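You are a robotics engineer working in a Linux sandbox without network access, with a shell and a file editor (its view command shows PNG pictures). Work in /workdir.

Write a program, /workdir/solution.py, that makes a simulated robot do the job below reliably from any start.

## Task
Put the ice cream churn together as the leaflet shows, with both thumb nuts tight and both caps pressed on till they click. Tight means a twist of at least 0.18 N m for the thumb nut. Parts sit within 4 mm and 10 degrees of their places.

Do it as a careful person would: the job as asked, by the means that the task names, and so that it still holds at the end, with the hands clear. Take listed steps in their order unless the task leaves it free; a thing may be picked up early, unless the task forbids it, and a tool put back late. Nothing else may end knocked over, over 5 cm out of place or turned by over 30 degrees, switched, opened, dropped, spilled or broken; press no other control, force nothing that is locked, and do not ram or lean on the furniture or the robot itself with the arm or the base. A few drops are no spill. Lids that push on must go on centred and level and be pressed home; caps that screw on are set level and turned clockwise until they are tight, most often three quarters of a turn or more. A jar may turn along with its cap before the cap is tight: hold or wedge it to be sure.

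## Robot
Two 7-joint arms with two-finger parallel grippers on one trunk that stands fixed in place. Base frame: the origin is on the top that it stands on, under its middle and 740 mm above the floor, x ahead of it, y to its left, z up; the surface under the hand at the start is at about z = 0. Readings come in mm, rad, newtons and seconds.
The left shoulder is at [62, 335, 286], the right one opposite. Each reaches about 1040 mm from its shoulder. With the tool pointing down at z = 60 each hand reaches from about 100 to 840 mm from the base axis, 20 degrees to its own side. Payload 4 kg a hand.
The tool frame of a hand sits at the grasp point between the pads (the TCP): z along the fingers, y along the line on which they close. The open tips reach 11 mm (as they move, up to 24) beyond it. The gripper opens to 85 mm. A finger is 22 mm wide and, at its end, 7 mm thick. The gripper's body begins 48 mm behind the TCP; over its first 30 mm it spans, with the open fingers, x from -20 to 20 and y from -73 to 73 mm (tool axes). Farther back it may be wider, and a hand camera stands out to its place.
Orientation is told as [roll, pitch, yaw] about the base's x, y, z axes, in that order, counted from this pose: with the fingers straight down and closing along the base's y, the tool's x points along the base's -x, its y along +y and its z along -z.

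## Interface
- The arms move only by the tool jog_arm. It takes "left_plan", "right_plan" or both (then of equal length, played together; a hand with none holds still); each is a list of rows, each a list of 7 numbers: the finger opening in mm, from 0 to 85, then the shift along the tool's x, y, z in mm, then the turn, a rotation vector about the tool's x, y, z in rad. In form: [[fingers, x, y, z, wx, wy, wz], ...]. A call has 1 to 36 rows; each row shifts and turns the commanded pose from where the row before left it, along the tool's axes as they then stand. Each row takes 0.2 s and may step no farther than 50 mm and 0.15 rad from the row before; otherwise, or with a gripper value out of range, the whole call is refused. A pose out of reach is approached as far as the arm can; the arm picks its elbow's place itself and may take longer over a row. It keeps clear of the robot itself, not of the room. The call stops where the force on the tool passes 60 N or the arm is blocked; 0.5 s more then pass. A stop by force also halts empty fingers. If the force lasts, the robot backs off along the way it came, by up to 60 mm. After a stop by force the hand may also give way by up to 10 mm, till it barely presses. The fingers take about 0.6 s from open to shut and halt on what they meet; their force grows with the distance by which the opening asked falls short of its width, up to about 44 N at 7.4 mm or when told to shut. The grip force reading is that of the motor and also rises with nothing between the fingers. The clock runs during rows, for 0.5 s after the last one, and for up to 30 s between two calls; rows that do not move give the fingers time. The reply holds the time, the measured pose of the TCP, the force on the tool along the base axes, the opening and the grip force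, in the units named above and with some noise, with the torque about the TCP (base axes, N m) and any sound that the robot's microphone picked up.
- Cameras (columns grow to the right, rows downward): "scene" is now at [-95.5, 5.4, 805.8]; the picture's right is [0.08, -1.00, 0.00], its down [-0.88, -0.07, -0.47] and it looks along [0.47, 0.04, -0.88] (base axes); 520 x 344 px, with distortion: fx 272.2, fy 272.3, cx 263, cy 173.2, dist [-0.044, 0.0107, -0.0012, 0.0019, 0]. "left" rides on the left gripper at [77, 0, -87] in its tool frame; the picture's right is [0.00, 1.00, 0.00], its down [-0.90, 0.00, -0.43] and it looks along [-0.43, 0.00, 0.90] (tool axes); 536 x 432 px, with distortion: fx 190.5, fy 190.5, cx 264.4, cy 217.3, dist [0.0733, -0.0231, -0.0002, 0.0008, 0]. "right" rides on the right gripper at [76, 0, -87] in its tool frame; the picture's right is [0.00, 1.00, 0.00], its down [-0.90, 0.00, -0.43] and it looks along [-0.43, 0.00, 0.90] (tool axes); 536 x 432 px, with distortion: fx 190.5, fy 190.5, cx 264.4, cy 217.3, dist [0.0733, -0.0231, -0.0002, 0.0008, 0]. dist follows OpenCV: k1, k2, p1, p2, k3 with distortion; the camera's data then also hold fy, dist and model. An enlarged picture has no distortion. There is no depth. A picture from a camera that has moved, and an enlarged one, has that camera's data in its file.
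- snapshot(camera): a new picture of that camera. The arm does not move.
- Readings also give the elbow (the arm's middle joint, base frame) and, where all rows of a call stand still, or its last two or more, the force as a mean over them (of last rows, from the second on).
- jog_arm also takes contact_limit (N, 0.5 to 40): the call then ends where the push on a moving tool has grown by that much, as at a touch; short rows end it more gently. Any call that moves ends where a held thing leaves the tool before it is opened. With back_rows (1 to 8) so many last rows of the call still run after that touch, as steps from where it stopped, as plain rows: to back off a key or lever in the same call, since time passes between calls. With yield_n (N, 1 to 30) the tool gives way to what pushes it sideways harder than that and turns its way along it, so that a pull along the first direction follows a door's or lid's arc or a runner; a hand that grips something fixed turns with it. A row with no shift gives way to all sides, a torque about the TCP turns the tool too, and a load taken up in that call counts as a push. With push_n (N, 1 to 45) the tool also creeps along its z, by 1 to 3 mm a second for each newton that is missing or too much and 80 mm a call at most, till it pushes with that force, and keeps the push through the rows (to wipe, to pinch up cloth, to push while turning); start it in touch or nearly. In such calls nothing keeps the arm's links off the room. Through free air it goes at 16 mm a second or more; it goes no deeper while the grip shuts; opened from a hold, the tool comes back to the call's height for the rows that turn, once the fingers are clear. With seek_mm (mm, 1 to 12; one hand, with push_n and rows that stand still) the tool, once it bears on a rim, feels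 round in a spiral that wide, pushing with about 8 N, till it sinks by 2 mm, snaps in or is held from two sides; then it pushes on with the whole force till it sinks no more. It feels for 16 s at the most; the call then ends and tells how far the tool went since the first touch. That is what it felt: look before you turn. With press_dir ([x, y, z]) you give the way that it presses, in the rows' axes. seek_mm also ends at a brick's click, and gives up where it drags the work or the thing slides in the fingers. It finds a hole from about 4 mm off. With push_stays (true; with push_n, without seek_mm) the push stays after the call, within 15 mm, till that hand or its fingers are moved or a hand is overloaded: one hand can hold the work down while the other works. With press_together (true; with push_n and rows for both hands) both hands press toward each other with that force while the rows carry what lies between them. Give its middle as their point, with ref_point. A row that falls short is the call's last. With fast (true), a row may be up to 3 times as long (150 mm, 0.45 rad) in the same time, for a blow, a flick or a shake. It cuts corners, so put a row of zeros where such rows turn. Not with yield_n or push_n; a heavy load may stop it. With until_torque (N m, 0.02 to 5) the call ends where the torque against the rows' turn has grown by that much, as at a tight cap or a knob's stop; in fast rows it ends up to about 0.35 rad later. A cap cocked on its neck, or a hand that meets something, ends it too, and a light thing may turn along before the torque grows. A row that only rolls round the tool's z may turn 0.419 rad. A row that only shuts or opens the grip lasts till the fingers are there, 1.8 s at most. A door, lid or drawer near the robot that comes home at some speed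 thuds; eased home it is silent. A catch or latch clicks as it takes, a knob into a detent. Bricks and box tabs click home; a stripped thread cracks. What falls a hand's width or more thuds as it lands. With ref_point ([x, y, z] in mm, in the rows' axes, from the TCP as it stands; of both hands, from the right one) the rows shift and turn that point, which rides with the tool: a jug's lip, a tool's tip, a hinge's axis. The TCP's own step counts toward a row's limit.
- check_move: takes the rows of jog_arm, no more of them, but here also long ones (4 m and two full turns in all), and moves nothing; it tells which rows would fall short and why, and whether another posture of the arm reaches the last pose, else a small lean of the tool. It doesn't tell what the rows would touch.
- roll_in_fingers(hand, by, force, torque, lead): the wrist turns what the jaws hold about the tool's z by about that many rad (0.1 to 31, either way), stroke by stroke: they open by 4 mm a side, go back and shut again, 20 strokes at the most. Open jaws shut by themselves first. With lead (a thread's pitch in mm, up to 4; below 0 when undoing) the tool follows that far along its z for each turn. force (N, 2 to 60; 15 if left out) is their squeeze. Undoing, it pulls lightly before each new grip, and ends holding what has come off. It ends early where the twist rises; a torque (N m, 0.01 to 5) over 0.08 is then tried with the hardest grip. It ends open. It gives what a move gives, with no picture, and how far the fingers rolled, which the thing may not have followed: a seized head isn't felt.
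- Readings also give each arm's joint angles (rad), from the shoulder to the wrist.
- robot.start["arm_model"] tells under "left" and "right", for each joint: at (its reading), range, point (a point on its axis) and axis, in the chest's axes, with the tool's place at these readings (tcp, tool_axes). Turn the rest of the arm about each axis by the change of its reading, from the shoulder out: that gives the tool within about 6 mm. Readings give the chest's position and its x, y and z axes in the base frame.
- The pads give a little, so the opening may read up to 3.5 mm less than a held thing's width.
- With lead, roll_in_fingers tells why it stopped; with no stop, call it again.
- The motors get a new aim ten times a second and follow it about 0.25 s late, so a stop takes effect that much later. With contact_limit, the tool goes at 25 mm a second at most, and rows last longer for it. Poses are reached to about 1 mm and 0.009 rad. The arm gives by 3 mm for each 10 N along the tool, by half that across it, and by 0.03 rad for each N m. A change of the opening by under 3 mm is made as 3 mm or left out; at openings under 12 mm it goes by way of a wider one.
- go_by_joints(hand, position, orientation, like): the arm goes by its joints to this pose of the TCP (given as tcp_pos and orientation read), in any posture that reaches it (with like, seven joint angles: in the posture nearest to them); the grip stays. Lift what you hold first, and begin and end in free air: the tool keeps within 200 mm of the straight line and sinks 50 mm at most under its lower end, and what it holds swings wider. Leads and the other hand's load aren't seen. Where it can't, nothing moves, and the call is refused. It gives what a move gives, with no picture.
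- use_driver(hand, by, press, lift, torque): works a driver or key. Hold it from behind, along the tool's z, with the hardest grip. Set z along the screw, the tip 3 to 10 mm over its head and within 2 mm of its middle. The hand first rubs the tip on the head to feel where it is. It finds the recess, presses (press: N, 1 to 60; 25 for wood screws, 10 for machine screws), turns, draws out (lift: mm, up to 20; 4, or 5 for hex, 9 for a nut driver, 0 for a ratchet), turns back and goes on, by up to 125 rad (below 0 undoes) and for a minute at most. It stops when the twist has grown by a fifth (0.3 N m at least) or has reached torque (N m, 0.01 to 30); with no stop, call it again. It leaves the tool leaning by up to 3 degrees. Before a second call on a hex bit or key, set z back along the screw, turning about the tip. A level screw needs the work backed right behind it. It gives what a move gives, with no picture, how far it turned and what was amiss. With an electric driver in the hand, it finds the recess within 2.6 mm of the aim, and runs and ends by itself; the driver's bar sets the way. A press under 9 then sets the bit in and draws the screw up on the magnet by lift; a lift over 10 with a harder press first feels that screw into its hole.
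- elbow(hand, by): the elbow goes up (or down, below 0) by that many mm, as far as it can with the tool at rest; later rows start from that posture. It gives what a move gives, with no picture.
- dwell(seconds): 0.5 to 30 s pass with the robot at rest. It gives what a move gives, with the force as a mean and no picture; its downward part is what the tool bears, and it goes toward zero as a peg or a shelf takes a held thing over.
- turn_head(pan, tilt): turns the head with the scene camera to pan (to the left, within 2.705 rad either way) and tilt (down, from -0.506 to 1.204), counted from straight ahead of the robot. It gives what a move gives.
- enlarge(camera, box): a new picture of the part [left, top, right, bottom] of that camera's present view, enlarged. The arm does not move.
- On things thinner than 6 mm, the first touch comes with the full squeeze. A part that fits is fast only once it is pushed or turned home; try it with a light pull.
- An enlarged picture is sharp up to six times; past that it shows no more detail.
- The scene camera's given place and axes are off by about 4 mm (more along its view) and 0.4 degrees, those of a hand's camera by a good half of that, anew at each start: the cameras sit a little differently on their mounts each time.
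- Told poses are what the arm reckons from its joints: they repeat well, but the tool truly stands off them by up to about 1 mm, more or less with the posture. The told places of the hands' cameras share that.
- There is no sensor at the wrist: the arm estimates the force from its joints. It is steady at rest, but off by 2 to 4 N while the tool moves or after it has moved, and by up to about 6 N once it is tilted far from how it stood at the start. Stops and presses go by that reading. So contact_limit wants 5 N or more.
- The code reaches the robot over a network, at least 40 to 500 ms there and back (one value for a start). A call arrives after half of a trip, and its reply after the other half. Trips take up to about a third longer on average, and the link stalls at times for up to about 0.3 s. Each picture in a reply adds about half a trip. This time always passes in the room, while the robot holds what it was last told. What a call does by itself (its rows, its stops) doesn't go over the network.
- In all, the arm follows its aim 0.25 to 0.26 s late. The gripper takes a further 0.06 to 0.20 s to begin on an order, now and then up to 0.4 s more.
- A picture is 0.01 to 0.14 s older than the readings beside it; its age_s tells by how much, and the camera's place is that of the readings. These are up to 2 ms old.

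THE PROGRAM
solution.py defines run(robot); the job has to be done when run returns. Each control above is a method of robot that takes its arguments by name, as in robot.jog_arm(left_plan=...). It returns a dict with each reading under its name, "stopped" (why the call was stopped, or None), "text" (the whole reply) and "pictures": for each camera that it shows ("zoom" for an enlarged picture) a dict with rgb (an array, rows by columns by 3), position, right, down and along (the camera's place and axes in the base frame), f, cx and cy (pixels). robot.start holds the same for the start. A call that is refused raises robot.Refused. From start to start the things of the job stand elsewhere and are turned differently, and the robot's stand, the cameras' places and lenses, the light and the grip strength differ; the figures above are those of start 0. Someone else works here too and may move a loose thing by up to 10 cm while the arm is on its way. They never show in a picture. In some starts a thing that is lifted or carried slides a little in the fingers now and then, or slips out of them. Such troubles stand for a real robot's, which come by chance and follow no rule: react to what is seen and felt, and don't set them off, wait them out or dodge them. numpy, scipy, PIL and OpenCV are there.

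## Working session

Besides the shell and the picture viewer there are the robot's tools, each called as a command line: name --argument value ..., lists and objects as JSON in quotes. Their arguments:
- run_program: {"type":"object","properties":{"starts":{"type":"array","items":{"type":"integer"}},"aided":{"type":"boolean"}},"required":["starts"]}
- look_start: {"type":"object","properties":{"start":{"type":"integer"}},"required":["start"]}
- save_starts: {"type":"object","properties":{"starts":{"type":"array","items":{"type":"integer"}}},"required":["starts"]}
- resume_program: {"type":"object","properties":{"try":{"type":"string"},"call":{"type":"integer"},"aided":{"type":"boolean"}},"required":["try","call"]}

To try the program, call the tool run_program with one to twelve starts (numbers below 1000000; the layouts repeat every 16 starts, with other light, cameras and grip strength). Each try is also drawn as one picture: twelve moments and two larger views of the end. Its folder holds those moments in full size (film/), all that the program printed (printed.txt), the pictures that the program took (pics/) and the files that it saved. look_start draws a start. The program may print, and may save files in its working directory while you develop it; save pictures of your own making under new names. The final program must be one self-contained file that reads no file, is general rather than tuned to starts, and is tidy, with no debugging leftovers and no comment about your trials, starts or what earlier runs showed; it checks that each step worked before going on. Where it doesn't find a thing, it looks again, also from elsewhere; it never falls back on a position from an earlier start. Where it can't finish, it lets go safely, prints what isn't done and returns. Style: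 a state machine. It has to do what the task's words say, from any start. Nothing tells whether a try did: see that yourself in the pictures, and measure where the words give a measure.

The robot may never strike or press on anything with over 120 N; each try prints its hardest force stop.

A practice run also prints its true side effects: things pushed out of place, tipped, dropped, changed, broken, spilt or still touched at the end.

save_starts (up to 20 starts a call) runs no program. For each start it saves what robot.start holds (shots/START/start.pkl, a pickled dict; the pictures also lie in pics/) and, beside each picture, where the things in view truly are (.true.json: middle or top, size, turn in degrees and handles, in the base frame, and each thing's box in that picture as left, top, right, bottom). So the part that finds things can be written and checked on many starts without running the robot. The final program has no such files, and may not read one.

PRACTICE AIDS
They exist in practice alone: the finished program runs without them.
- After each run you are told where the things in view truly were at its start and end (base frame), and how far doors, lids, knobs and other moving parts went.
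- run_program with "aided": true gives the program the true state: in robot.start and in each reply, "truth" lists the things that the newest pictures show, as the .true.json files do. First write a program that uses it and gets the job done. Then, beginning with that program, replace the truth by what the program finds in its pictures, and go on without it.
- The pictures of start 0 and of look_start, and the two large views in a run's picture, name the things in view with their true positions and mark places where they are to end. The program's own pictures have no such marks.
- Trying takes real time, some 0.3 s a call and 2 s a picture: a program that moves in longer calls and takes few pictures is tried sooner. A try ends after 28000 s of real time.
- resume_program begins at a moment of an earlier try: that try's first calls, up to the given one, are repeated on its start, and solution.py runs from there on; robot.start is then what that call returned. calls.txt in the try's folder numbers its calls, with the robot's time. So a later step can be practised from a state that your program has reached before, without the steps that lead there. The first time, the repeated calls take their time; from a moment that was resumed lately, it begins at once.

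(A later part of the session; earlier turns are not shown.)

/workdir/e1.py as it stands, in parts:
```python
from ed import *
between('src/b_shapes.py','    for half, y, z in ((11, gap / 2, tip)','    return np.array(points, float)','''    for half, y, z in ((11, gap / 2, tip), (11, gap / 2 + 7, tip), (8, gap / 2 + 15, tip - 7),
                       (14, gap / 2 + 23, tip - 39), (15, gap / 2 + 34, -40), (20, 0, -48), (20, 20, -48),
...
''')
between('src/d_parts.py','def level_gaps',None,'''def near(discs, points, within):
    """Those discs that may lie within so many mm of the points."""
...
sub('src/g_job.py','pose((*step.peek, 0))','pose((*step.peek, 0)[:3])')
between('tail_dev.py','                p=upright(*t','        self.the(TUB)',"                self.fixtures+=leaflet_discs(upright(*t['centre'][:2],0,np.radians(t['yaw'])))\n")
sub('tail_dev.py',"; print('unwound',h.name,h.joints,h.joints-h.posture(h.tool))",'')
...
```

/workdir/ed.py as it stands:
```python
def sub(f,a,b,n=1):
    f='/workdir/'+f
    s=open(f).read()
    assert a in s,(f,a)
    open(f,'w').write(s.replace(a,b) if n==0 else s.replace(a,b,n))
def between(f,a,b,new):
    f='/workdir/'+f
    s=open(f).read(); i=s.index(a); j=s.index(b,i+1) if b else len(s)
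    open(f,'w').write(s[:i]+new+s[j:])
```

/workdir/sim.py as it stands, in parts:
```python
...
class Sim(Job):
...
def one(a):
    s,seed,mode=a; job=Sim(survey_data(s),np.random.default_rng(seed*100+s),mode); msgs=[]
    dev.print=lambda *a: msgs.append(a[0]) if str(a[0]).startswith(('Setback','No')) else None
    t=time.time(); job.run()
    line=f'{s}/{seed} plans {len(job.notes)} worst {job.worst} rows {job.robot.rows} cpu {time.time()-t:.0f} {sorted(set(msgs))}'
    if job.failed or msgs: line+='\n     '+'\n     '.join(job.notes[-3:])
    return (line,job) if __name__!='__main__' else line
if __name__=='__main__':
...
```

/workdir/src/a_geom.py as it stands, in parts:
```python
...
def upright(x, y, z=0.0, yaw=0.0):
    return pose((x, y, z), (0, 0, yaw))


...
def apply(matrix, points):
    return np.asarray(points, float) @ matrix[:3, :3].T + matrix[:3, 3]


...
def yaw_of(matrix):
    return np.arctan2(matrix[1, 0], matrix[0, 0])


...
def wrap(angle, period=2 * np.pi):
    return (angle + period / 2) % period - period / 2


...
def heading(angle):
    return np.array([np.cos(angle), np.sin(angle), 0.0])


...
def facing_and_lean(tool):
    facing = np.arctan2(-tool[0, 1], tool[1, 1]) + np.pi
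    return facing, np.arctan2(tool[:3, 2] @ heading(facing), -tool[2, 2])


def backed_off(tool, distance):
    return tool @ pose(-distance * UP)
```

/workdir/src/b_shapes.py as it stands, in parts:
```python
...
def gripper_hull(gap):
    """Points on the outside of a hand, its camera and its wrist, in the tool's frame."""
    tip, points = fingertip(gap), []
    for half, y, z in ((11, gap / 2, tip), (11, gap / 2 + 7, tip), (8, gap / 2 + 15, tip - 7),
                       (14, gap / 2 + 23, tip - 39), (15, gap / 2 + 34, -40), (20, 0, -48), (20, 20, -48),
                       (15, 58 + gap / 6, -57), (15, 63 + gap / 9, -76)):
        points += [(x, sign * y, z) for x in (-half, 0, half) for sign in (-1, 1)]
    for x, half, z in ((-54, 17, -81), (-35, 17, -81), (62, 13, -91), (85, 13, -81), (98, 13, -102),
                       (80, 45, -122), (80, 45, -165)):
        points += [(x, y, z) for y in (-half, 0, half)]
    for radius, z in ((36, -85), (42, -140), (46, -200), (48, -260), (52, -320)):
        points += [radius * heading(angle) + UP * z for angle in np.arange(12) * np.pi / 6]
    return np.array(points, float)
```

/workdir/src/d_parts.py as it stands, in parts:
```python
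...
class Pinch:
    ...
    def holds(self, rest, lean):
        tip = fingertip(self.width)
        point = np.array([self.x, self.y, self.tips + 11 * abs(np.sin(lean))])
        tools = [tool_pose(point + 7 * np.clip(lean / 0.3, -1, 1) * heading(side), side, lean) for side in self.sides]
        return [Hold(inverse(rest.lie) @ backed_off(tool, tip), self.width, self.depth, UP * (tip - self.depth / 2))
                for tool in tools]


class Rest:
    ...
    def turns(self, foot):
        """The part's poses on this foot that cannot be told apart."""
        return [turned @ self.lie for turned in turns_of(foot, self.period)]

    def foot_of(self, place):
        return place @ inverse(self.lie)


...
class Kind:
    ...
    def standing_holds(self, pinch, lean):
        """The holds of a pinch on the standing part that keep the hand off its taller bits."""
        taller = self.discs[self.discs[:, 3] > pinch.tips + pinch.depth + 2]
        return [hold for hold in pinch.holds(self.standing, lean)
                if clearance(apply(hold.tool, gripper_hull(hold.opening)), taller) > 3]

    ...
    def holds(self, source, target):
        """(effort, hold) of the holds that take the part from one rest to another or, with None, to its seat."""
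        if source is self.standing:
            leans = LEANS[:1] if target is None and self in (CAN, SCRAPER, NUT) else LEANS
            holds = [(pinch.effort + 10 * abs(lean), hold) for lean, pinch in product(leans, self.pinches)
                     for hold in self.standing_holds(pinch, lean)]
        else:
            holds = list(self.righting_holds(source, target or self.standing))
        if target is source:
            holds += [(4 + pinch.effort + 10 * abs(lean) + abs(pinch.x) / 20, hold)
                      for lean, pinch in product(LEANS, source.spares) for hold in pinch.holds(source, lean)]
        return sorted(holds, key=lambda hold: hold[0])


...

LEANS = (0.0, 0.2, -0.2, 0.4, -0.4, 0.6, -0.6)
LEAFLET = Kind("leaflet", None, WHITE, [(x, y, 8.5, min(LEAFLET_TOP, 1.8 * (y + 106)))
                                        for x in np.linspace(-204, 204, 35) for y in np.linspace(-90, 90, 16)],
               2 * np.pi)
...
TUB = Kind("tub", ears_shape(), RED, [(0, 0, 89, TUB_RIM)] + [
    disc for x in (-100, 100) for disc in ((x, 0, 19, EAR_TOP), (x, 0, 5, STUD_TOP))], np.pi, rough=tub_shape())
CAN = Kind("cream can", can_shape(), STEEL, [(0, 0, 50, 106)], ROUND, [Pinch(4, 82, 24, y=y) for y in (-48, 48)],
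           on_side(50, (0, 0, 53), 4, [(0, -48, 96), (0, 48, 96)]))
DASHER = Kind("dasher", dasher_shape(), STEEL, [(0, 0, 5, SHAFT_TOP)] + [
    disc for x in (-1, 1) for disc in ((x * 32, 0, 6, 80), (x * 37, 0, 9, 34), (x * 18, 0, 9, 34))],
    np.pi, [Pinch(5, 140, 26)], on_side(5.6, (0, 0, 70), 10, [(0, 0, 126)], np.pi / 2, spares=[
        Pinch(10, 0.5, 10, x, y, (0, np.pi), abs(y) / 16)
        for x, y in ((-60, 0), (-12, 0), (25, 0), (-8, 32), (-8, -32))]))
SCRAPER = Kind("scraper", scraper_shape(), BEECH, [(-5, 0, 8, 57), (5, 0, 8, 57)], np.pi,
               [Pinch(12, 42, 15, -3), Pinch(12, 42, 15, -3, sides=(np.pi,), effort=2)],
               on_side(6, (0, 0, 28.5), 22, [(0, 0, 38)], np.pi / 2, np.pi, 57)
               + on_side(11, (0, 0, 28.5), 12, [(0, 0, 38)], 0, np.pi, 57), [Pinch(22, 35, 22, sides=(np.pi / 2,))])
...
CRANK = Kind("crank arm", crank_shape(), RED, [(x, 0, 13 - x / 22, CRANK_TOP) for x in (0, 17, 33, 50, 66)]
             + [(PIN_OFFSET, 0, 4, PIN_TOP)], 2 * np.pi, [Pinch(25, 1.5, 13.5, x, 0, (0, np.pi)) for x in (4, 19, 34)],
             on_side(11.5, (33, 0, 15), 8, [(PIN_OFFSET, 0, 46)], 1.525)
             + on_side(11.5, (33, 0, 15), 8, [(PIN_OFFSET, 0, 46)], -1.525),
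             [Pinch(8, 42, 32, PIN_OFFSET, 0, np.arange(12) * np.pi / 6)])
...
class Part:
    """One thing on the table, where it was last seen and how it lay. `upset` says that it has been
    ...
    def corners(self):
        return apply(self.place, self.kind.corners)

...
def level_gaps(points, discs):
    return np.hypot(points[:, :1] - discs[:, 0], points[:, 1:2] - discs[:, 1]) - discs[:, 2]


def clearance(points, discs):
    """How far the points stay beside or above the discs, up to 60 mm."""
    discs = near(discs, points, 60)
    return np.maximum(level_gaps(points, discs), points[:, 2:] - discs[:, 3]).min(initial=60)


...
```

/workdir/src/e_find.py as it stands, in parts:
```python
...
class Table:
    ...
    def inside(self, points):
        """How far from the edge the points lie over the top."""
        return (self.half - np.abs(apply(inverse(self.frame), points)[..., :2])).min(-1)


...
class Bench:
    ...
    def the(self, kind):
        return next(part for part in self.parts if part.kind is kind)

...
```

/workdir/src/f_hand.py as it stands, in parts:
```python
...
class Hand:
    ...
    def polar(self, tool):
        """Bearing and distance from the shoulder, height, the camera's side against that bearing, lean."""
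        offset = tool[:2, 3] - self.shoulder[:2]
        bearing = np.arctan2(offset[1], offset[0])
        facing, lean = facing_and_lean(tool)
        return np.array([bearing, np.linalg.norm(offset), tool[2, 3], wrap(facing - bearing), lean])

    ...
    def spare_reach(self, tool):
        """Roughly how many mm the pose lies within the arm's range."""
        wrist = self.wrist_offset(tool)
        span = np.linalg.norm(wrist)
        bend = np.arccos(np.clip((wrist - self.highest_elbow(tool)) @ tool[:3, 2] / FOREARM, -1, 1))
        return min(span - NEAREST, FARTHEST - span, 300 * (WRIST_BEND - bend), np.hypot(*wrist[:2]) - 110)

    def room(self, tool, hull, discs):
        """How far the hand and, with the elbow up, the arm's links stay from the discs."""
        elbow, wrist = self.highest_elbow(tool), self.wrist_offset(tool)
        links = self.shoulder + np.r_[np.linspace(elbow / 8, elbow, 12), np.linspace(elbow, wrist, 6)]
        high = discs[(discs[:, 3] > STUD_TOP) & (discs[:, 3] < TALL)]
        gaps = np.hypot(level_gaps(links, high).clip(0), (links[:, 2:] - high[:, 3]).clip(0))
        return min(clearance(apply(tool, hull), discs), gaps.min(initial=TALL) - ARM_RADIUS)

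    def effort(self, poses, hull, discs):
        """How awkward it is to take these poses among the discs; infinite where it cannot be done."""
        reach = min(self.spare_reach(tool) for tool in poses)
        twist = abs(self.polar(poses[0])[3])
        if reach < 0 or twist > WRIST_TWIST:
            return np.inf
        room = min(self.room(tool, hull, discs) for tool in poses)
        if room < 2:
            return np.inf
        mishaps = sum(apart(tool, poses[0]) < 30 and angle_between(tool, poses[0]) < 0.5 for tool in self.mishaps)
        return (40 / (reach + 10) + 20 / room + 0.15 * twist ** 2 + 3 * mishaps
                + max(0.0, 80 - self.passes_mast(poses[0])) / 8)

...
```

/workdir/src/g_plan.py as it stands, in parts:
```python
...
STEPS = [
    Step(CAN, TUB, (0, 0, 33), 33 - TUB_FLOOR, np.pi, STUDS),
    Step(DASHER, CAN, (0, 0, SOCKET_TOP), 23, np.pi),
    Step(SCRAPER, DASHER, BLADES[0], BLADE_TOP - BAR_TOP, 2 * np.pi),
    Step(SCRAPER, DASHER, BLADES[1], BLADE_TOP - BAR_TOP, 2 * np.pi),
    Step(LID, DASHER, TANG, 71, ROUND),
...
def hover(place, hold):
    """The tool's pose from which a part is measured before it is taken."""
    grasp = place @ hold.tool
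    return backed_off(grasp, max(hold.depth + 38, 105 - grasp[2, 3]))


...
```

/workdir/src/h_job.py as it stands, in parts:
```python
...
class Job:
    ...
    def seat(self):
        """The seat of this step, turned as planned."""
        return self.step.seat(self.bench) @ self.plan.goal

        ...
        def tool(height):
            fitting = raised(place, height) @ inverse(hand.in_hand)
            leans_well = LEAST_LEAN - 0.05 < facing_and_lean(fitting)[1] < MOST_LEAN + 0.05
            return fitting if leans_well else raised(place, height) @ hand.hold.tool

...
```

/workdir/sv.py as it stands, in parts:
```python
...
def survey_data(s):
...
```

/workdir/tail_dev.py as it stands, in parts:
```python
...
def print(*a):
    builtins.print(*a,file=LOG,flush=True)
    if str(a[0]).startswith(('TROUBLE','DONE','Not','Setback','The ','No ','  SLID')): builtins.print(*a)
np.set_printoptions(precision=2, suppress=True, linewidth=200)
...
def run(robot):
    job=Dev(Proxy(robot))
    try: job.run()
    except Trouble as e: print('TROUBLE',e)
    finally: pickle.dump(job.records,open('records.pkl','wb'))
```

```bash
cd /workdir; python3 - <<'E'
from ed import *
sub('src/b_shapes.py',"""(15, gap / 2 + 34, -40), (20, 0, -48), (20, 20, -48),
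                       (15, 58 + gap / 6, -57), (15, 63 + gap / 9, -76)):""","""(15, gap / 2 + 34, -40), (20, 0, -48), (20, 20, -48),
                       (10, 0, -48), (26, 0, -64), (15, 58 + gap / 6, -57), (15, 63 + gap / 9, -76)):""")
sub('src/d_parts.py',"""                if clearance(apply(hold.tool, gripper_hull(hold.opening)), taller) > 3]""","""                if all(clearance(apply(backed_off(hold.tool, distance), gripper_hull(hold.opening)), taller) > 3
                       for distance in (0, 8, 16, 24))]""")
sub('src/f_hand.py',"3 * mishaps\n","3 * mishaps ** 2\n")
E
cat > y2.py <<'E'
import sim
from sim import *
print([(round(e),h.tool[0,3].round(),round(facing_and_lean(h.tool)[0],1),round(facing_and_lean(h.tool)[1],1)) for e,h in CRANK.holds(CRANK.standing,None)].__repr__().replace('np.float64',''))
job=Sim(survey_data(40),np.random.default_rng(0),0); b=job.bench; tub=b.the(TUB)
for k,st in ((CAN,0),(DASHER,1),(SCRAPER,2)):
    p=b.the(k); p.place=STEPS[st].seat(b); p.fitted=True
part=[p for p in b.parts if p.kind is SCRAPER and not p.fitted][0]
part.rest=SCRAPER.rests[1]; part.place=upright(219,-95,0,np.radians(-8))@part.rest.lie
discs=b.discs(part)
for e,hold in SCRAPER.holds(part.rest,part.rest):
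    if hold.width<50: continue
    for h in job.hands.values():
        for pl in part.rest.turns(part.rest.foot_of(part.place)):
            t=pl@hold.tool; hv=hover(pl,hold); hull=gripper_hull(hold.opening)
            r=[h.room(x,hull,discs) for x in (t,hv)]
            if min(r)>-8: print(h.name,h.polar(t).round(1),np.round(r,1),round(h.spare_reach(t)),round(h.spare_reach(hv)),h.effort([t,hv],hull,discs))
E
python3 y2.py
```

```text
[(0, (4.0), (6.3), (0.0)), (0, (4.0), (3.1), (0.0)), (0, (19.0), (6.3), (0.0)), (0, (19.0), (3.1), (0.0)), (0, (34.0), (6.3), (0.0)), (0, (34.0), (3.1), (0.0)), (2, (4.0), (6.3), (0.2)), (2, (4.0), (3.1), (0.2)), (2, (19.0), (6.3), (0.2)), (2, (19.0), (3.1), (0.2)), (2, (34.0), (6.3), (0.2)), (2, (4.0), (6.3), (-0.2)), (2, (4.0), (3.1), (-0.2)), (2, (19.0), (6.3), (-0.2)), (2, (19.0), (3.1), (-0.2)), (2, (34.0), (3.1), (-0.2)), (4, (2.0), (6.3), (0.4)), (4, (6.0), (3.1), (0.4)), (4, (17.0), (6.3), (0.4)), (4, (32.0), (6.3), (0.4)), (4, (6.0), (6.3), (-0.4)), (4, (2.0), (3.1), (-0.4)), (4, (17.0), (3.1), (-0.4)), (4, (32.0), (3.1), (-0.4)), (6, (-3.0), (6.3), (0.6)), (6, (12.0), (6.3), (0.6)), (6, (27.0), (6.3), (0.6)), (6, (-3.0), (3.1), (-0.6)), (6, (12.0), (3.1), (-0.6)), (6, (27.0), (3.1), (-0.6))]
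left [ -1.2 455.4  22.7  -0.5   0.4] [-7.3 22.1] 102 91 inf
right [  1.  287.7  22.7  -2.7   0.4] [-7.3 22.1] 148 189 inf
left [ -1.2 455.4  22.7  -0.5   0.4] [-7.3 22.1] 102 91 inf
right [  1.  287.7  22.7  -2.7   0.4] [-7.3 22.1] 148 189 inf
left [ -1.2 452.4  22.8  -0.5   0.6] [-0.4 35.3] 57 32 inf
right [  1.  290.8  22.8  -2.7   0.6] [-0.4 35.3] 202 204 inf
left [ -1.2 452.4  22.8  -0.5   0.6] [-0.4 35.3] 57 32 inf
right [  1.  290.8  22.8  -2.7   0.6] [-0.4 35.3] 202 204 inf
left [ -1.2 452.4  22.8   2.7  -0.6] [ 2.9 35.3] 57 32 8.89859522295146
right [  1.  290.8  22.8   0.5  -0.6] [ 2.9 35.3] 202 204 7.114933987765306
left [ -1.2 452.4  22.8   2.7  -0.6] [ 2.9 35.3] 57 32 8.89859522295146
right [  1.  290.8  22.8   0.5  -0.6] [ 2.9 35.3] 202 204 7.114933987765306
```

```bash
cd /workdir; F='s/array//g; s/  */ /g'; for d in runs/03[5-9]* runs/04[01]* runs/048*; do grep -A4 "Setback.*slipped" $d/log.txt 2>/dev/null | grep "slipped\|^found\|seated" | sed "$F" | cut -c1-110 | sed "s/^/${d#runs/} /"; done; for s in 61 63; do echo == $s; grep -B9 -A6 "did not go in" runs/048_start$s/log.txt | sed "$F" | cut -c1-175; done
```

```text
038_start40 Setback: the collar slipped out of the right hand.
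038_start40 found collar rest 0 [ 248.3 -618.7 0. ] 0 | true-mine [0.7 0.7 0. ] yaw -151.0 tilt 0 z [0.0, 8.0] call 494
038_start40 found collar rest 0 [ 249.1 -618.6 0. ] 0 | true-mine [-0.1 0.6 0. ] yaw -151.0 tilt 0 z [0.0, 8.0] call 499
039_start40 Setback: the scraper slipped out of the right hand.
039_start40 found scraper rest 0 [304.5 25.6 0. ] 143 | true-mine [-0.5 -0.6 0.5] yaw 143.0 tilt 0 z [0.0, 57.0] call 323
040_start37 Setback: the scraper slipped out of the left hand.
040_start37 found scraper rest 1 [262.6 -49.3 6. ] 120 | true-mine [-1.5 0.6 -0. ] yaw 30.0 tilt 90 z [0.0, 12.0] call 253
040_start37 Setback: the bridge slipped out of the left hand.
040_start37 [75] seated bridge 0.28 at [222.4 104. 137.2] -24.2 moved [ 0.3 -1.4 -0.3] [-0.1 -0.1 -1.4] | true-mine [-1.4 
040_start37 [76] seated bridge 0.26 at [222.4 104.8 137. ] -25.2 moved [-0.1 -0.6 -0.5] [-0. -0.3 -2.4] | true-mine [-1.3 
040_start37 [77] seated bridge 0.24 at [222.2 104.5 136.8] -25.3 moved [-0.1 -1. -0.6] [-0.1 -0.2 -2.5] | true-mine [-1.2 
040_start37 [78] seated bridge 0.23 at [223.5 105.8 137.2] -26.1 moved [ 0.6 0.7 -0.2] [ 0.1 -0.6 -3.3] | true-mine [-2.4 
048_start56 Setback: the scraper slipped out of the right hand.
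048_start56 found scraper rest 1 [191.1 -92. 6. ] -8 | true-mine [-0.3 0.7 -0. ] yaw -97.0 tilt 90 z [0.0, 12.0] call 359
048_start62 Setback: the lid slipped out of the left hand.
048_start62 found lid rest 0 [246.4 -80.2 0. ] 0 | true-mine [-0.4 0.2 0.5] yaw -39.0 tilt 0 z [0.0, 25.0] call 315
048_start63 Setback: the scraper slipped out of the left hand.
048_start63 found scraper rest 0 [274.5 104.1 0. ] -7 | true-mine [ 1.5 -0.1 0.5] yaw 173.0 tilt 0 z [0.0, 57.0] call 222
== 61
[30] held scraper 0.64 at [337.4 83.7 141.8] -135.0 moved [-0.7 -0.1 -0.1] [-0.1 0.7 -0. ] | true-mine [-0.2 0.6 -0.3] yaw -135.0 tilt 0 z [142.0, 199.0]
[31] held scraper 0.63 at [339.3 36.2 106.6] -136.6 moved [ 1.2 -0. 0.6] [-0. -0.8 -0. ] | true-mine [ 0.4 1.5 -1.1] yaw -137.0 tilt 1 z [106.0, 163.0]
[32] held scraper 0.47 at [339.9 37.2 94.4] -136.6 moved [ 0.9 -0.1 0.2] [-0.1 -1.2 -0. ] | true-mine [ 0.6 1.5 -0.9] yaw -137.0 tilt 0 z [94.0, 151.0]
 down 6 off seat [-0.5 0.2 44.4] force [-0.6 -1.3 0.6]
[33] held scraper 0.41 at [339.5 35.8 94.3] -136.6 moved [ 0.6 -0.1 -0. ] [-0. -0.7 0. ] | true-mine [ 1.7 1.5 -0.7] yaw -137.0 tilt 0 z [94.0, 151.0]
 down 12 off seat [-1. -1.1 44.3] force [-1.6 -0.8 1.5]
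 SLID scraper 0 0.1 0.57 [-0.18 0. 2.22]
[34] held scraper 0.57 at [339.3 36.7 91.3] -136.5 moved [ 0.1 -0.1 2.2] [-0. -4.9 -0. ] | true-mine [-1.7 -0.9 2.3] yaw -136.0 tilt 7 z [92.0, 152.0]
 down 20 off seat [-1.1 -0.2 41.4] force [ 0.8 -0.2 -0.8]
The scraper did not go in.
[35] locate dasher 0.66 at [363.2 59.3 16. ] 43.2 moved [-0.1 0.6 0. ] [ 0.2 0.3 -0.1] | true-mine [0.4 0.5 0. ] yaw -136.0 tilt 0 z [16.0, 183.0]
[36] held scraper 0.58 at [336.2 81.2 143.6] -136.7 moved [2.4 0. 1.2] [-0.1 -1. 0. ] | true-mine [-0.7 0.5 0.9] yaw -137.0 tilt 1 z [144.0, 202.0]
[37] held scraper 0.63 at [339.4 36.7 107.2] -136.6 moved [1.2 0.1 1.2] [-0.1 -0. 0. ] | true-mine [ 0.3 1.2 -0.7] yaw -137.0 tilt 0 z [107.0, 164.0]
 down 6 off seat [-0.2 -0.8 0.3] force [ 0. -0.5 0.1]
[38] seated scraper 0.67 at [340.3 37.1 50.1] -136.6 moved [-0.1 0.5 0.2] [-0.2 0.1 0.2] | true-mine [0.7 1. 0.4] yaw -137.0 tilt 0 z [50.0, 107.0]
PLAN lid left effort 2.3 rest 0 polar [ -1.1 566.39 36.15 -0.21 0. ] spot None call 321 t 437.9
== 63
[31] locate dasher 0.66 at [431.7 56.5 15.9] 42.2 moved [-0.9 -0.8 0. ] [-0.3 0.6 1.6] | true-mine [ 1.1 -0.7 0.1] yaw 41.0 tilt 0 z [16.0, 183.0]
 SLID scraper 0 0.41 0.67 [ 0.66 0.24 -2.62]
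[32] held scraper 0.67 at [466.2 15.7 139.1] -139.0 moved [-0.6 0.3 -2.6] [0. 0.9 0. ] | true-mine [ 1.2 -0.5 0.4] yaw 41.0 tilt 0 z [139.0, 196.0]
[33] held scraper 0.49 at [407.1 34.1 106.2] -137.4 moved [1.3 0. 0.2] [ 0.1 -1.4 0. ] | true-mine [ 1.6 0.2 -0.7] yaw 43.0 tilt 1 z [106.0, 163.0]
 SLID scraper 0 0.08 0.53 [-0.03 -0.14 -1.01]
[34] held scraper 0.53 at [408.1 35.1 95.7] -137.3 moved [ 0.1 0.1 -1. ] [0. 1. 0.] | true-mine [ 1.3 1.2 -1.2] yaw 43.0 tilt 1 z [94.0, 151.0]
 down 6 off seat [ 0.1 0.1 45.8] force [-0.5 0.6 1.4]
[35] held scraper 0.63 at [408.1 35.5 95. ] -137.3 moved [-0.1 -0.1 -0.1] [-0. -0. 0.] | true-mine [ 1.3 0.7 -1.5] yaw 43.0 tilt 0 z [94.0, 151.0]
 down 12 off seat [ 0. 0.6 45.1] force [-0.1 1.7 0.9]
The scraper did not go in.
[36] locate dasher 0.67 at [431.2 56.4 15.9] 42.4 moved [-0.4 0.3 0. ] [0.1 0.2 0.1] | true-mine [ 1.2 -0.7 0.1] yaw 42.0 tilt 0 z [16.0, 183.0]
[37] held scraper 0.66 at [454.2 29.9 140.8] -137.8 moved [-0.8 -0.1 -0.6] [-0. 0.4 0.1] | true-mine [ 1. 0.3 -0.3] yaw 42.0 tilt 0 z [140.0, 197.0]
[38] held scraper 0.69 at [407.5 34.1 106.2] -137.8 moved [ 1.3 -0. -0. ] [-0. -1.5 0. ] | true-mine [ 1. 0.7 -0.7] yaw 42.0 tilt 1 z [105.0, 163.0]
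 down 6 off seat [ 0.2 -0.6 0.7] force [-1.8 0.8 3.5]
[39] seated scraper 0.69 at [407.6 33.9 52.7] -137.9 moved [0.7 0.7 2.9] [ 0.2 -0.6 -0.2] | true-mine [ 2.3 0.8 -2.2] yaw 42.0 tilt 0 z [50.0, 107.0]
PLAN lid left effort 2.4 rest 0 polar [ -1.11 457.73 36.15 -0.73 -0. ] spot None call 310 t 575.2
```

```bash
cd /workdir; python3 - <<'E'
from ed import *
sub('src/d_parts.py',"for lean, pinch in product(LEANS, source.spares) for hold","for lean, pinch in product(STEEP_LEANS, source.spares) for hold")
sub('src/d_parts.py',"LEANS = (0.0, 0.2, -0.2, 0.4, -0.4, 0.6, -0.6)\n","LEANS = (0.0, 0.2, -0.2, 0.4, -0.4, 0.6, -0.6)\nSTEEP_LEANS = (*LEANS, 0.8, -0.8)\n")
sub('tail_dev.py',"'No ','  SLID')","'No ')")
E
cat > y3.py <<'E'
"""one part dropped close to the tub: can it be planned on to its seat?"""
import sim
from sim import *
import collections
class Near(Sim):
    def advance(s): s.steps=[]; return None
def go(a):
    s,k,seed=a; rng=np.random.default_rng(seed*1000+s*20+k); job=Near(survey_data(s),rng,0); b=job.bench; tub=b.the(TUB)
    for st in STEPS[:k]:
        p=next(p for p in b.parts if p.kind is st.kind and not p.fitted); p.place=st.seat(b); p.fitted=True
    job.steps=[STEPS[k]]; kind=STEPS[k].kind; parts=[p for p in b.parts if p.kind is kind and not p.fitted]; part=parts[0]
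    for p in parts[1:]: b.parts.remove(p)
    for _ in range(3000):
        rest=kind.rests[rng.integers(len(kind.rests))]
        q=Part(kind,upright(*(tub.place[:3,3]+rng.uniform(88,230)*heading(rng.uniform(0,7))),rng.uniform(0,7))@rest.lie,rest)
        ds=q.discs(); others=np.concatenate([b.fixtures]+[p.discs() for p in b.parts if p is not part and not p.fitted])
        gap=(level_gaps(ds,tub.discs()[:1])-ds[:,2:3]).min()
        if -4<gap<GAP and (level_gaps(ds,others)-ds[:,2:3]).min()>1 and b.table.inside(q.corners()).min()>0: break
    part.place,part.rest,part.upset=q.place,q.rest,True; msgs=[]
    dev.print=lambda *a: msgs.append(a[0]) if str(a[0]).startswith(('Setback','No')) else None
    job.run(); foot=rest.foot_of(q.place); d=(q.corners().mean(0)-tub.place[:3,3]); 
    return kind.name,kind.rests.index(rest),job.failed,f'{s}/{k}/{seed} {kind.name} r{kind.rests.index(rest)} gap {gap:.0f} axis-to-radial {np.degrees(wrap(yaw_of(foot)-np.arctan2(d[1],d[0]),np.pi)):.0f} ear {np.degrees(wrap(np.arctan2(d[1],d[0])-yaw_of(tub.place),np.pi)):.0f} at {foot[:2,3].round()} plans {len(job.notes)-1} {sorted(set(msgs))[-1:]}'
GAP=40
if __name__=='__main__':
    tally=collections.defaultdict(lambda:[0,0])
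    with Pool(2) as P:
        for name,r,failed,l in P.imap(go,[(s,k,seed) for seed in range(int(sys.argv[1])) for s in (32,33,36,37,38,40,42,47) for k in [int(x) for x in sys.argv[2:]] or (0,1,2,4,5,6,7,9,10,11,12)]):
            tally[name,r][0]+=failed; tally[name,r][1]+=1
            if failed: print(l[:130],flush=True)
    print({f'{k[0]} {k[1]}':f'{v[0]}/{v[1]}' for k,v in sorted(tally.items())})
E
OMP_NUM_THREADS=1 timeout 570 python3 y3.py 2
```

```text
32/2/0 scraper r1 gap 3 axis-to-radial -86 ear 84 at [513.  40.] plans 30 ['No hand can take the scraper.']
32/7/0 thumb nut r1 gap 16 axis-to-radial -73 ear -6 at [377. 120.] plans 0 ['No hand can take the thumb nut.']
32/9/0 crank arm r2 gap 3 axis-to-radial 67 ear -85 at [538.  68.] plans 0 ['No hand can take the crank arm.']
32/12/0 grip cap r2 gap -2 axis-to-radial -30 ear 63 at [319.  10.] plans 0 ['No hand can take the grip cap.']
33/2/0 scraper r2 gap 0 axis-to-radial 75 ear -26 at [367. -83.] plans 0 ['No hand can take the scraper.']
33/7/0 thumb nut r1 gap 4 axis-to-radial -77 ear -55 at [316. -82.] plans 0 ['No hand can take the thumb nut.']
36/2/0 scraper r2 gap 23 axis-to-radial 45 ear -26 at [494. 107.] plans 30 ['No hand can take the scraper.']
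36/6/0 collar r0 gap -3 axis-to-radial -11 ear -89 at [435.  -9.] plans 0 ['No hand can take the collar.']
36/12/0 grip cap r0 gap 8 axis-to-radial 58 ear -52 at [468.  46.] plans 0 ['No hand can take the grip cap.']
37/2/0 scraper r2 gap -4 axis-to-radial 22 ear -22 at [307.  23.] plans 0 ['No hand can take the scraper.']
37/12/0 grip cap r3 gap 11 axis-to-radial -86 ear -24 at [148. 185.] plans 0 ['No hand can take the grip cap.']
38/2/0 scraper r1 gap 20 axis-to-radial 9 ear -3 at [151. 280.] plans 0 ['No hand can take the scraper.']
38/6/0 collar r0 gap 24 axis-to-radial 65 ear 15 at [110. 253.] plans 0 ['No hand can take the collar.']
38/7/0 thumb nut r0 gap 26 axis-to-radial 76 ear -8 at [161. 262.] plans 0 ['No hand can take the thumb nut.']
38/10/0 shaft cap r3 gap 2 axis-to-radial -21 ear 45 at [ 69. 209.] plans 0 ['No hand can take the shaft cap.']
38/12/0 grip cap r3 gap 17 axis-to-radial 40 ear 13 at [117. 248.] plans 0 ['No hand can take the grip cap.']
40/2/0 scraper r1 gap 20 axis-to-radial 9 ear -51 at [ 323. -117.] plans 30 ['No hand can take the scraper.']
40/4/0 lid r0 gap 36 axis-to-radial -68 ear -15 at [ 163. -380.] plans 1 ['Setback: the left hand has no free way.']
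40/6/0 collar r0 gap 12 axis-to-radial -43 ear -51 at [ 120. -280.] plans 0 ['No hand can take the collar.']
40/10/0 shaft cap r0 gap 32 axis-to-radial -23 ear -43 at [ 119. -305.] plans 0 ['No hand can take the shaft cap.']
40/12/0 grip cap r3 gap 34 axis-to-radial 31 ear -8 at [ 190. -345.] plans 0 ['No hand can take the grip cap.']
42/2/0 scraper r1 gap 30 axis-to-radial 1 ear 26 at [463. -67.] plans 30 ['No hand can take the scraper.']
42/6/0 collar r1 gap 35 axis-to-radial -45 ear 4 at [ 423. -109.] plans 0 ['No hand can take the collar.']
42/7/0 thumb nut r1 gap 2 axis-to-radial 53 ear -54 at [329.  87.] plans 0 ['No hand can take the thumb nut.']
47/2/0 scraper r1 gap 14 axis-to-radial 82 ear -75 at [529. -11.] plans 30 ['No hand can take the scraper.']
47/7/0 thumb nut r1 gap 0 axis-to-radial 23 ear -26 at [538.  83.] plans 0 ['No hand can take the thumb nut.']
47/10/0 shaft cap r3 gap -3 axis-to-radial -31 ear -47 at [327.  67.] plans 0 ['No hand can take the shaft cap.']
47/11/0 crank grip r1 gap 17 axis-to-radial -46 ear -4 at [542. 137.] plans 0 ['No hand can take the crank grip.']
32/2/1 scraper r1 gap 14 axis-to-radial -15 ear 33 at [298.  83.] plans 30 ['No hand can take the scraper.']
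32/12/1 grip cap r3 gap -3 axis-to-radial 10 ear 85 at [510.  39.] plans 0 ['No hand can take the grip cap.']
33/2/1 scraper r1 gap 13 axis-to-radial -1 ear 69 at [223.  -8.] plans 30 ['No hand can take the scraper.']
33/7/1 thumb nut r1 gap 12 axis-to-radial 60 ear 9 at [434. -74.] plans 0 ['No hand can take the thumb nut.']
33/12/1 grip cap r1 gap 11 axis-to-radial -1 ear -14 at [392. -94.] plans 0 ['No hand can take the grip cap.']
36/2/1 scraper r2 gap 7 axis-to-radial 28 ear -61 at [487.  25.] plans 30 ['No hand can take the scraper.']
36/6/1 collar r0 gap -0 axis-to-radial -81 ear -48 at [262.  66.] plans 0 ['No hand can take the collar.']
37/2/1 scraper r1 gap 7 axis-to-radial 76 ear -22 at [143. 186.] plans 0 ['No hand can take the scraper.']
37/6/1 collar r1 gap -1 axis-to-radial -71 ear -4 at [313.  59.] plans 0 ['No hand can take the collar.']
```

```bash
cd /workdir; ls; wc -l src/*.py; cat build.sh; cat final.py; cat lint.py | head -60
```

```text
__pycache__
a.txt
an.py
b.txt
build.sh
cal012.pkl
dev.py
dims.py
e1.py
ed.py
ex.py
final.py
final_v1.py
held_stats.py
lib0.py
lint.py
log.txt
m.png
m1.py
m2.png
meas.py
mkbase.sh
mont.py
pics
plan_test.py
runs
shots
sim.py
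solution.py
src
src_old1
src_old2
start0
sv.py
t1.py
t10.py
t2.py
t3.py
t4.py
t5.py
t6.py
t7.py
t8.py
t9.py
tab.py
tail_base.py
tail_dev.py
tail_drop.py
tail_lay.py
tail_look.py
tail_topple.py
tail_x.py
td33.png
td36.png
td38.png
td40.png
u1.py
u2.py
u3.py
u4.py
u5.py
v1.py
w1.py
w2.py
w3.py
why.py
x1.py
x2.py
x3.py
x4.py
x5.py
x6.py
x7.py
y1.py
y2.py
y3.py
   101 src/a_geom.py
   256 src/b_shapes.py
   234 src/c_fit.py
   246 src/d_parts.py
   263 src/e_find.py
   379 src/f_hand.py
   148 src/g_plan.py
   590 src/h_job.py
  2217 total
#!/bin/bash
# usage: build.sh tailfile
cd /workdir
cat src/[a-y]_*.py "$@" > solution.py
python3 -m py_compile solution.py
import glob,re
src=''.join(open(f).read() for f in sorted(glob.glob('/workdir/src/[a-y]_*.py')))
drop=re.compile(r'\s*(self\.log(_plan|_found)?\(|print\("(  SLID|calibrated|gap|  down|  roll|  press))')
src='\n'.join(l for l in src.split('\n') if not drop.match(l))
src=src.rstrip('\n')+'\n\n\ndef run(robot):\n    Job(robot).run()\n'
src=re.sub(r'\n+(# -{20,})',r'\n\n\n\1',src)
open('/workdir/solution.py','w').write(src)
import ast,sys,builtins,symtable,re
src=open('/workdir/solution.py').read(); tree=ast.parse(src)
top=symtable.symtable(src,'s','exec'); defined={s.get_name() for s in top.get_symbols() if s.is_assigned() or s.is_imported() or s.is_namespace()}|set(dir(builtins))
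used=set()
def walk(t):
    for s in t.get_symbols():
        if s.is_referenced() and (s.is_global() or t is top):
            used.add(s.get_name())
            if s.get_name() not in defined and not (t is top and s.is_local()): print('undefined',s.get_name(),'in',t.get_name())
    for c in t.get_children(): walk(c)
walk(top)
attrs={n.attr for n in ast.walk(tree) if isinstance(n,ast.Attribute) and isinstance(n.ctx,ast.Load)}
made={n.attr for n in ast.walk(tree) if isinstance(n,ast.Attribute) and isinstance(n.ctx,ast.Store)}|{n.name for c in ast.walk(tree) if isinstance(c,ast.ClassDef) for n in c.body if isinstance(n,ast.FunctionDef)}
own={n.attr for n in ast.walk(tree) if isinstance(n,ast.Attribute) and isinstance(n.value,ast.Name) and n.value.id in('self','hand','part','kind','plan','hold','rest','step','bench','sight','view','table')}
print('unknown attrs',sorted(own-made)); print('unused attrs',sorted(a for a in made-attrs if not a.startswith('__')))
print('unused globals',sorted(s.get_name() for s in top.get_symbols() if (s.is_assigned() or s.is_imported()) and s.get_name() not in used))
print('long lines',[i+1 for i,l in enumerate(src.split('\n')) if len(l)>120][:20],'lines',src.count('\n'))
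```

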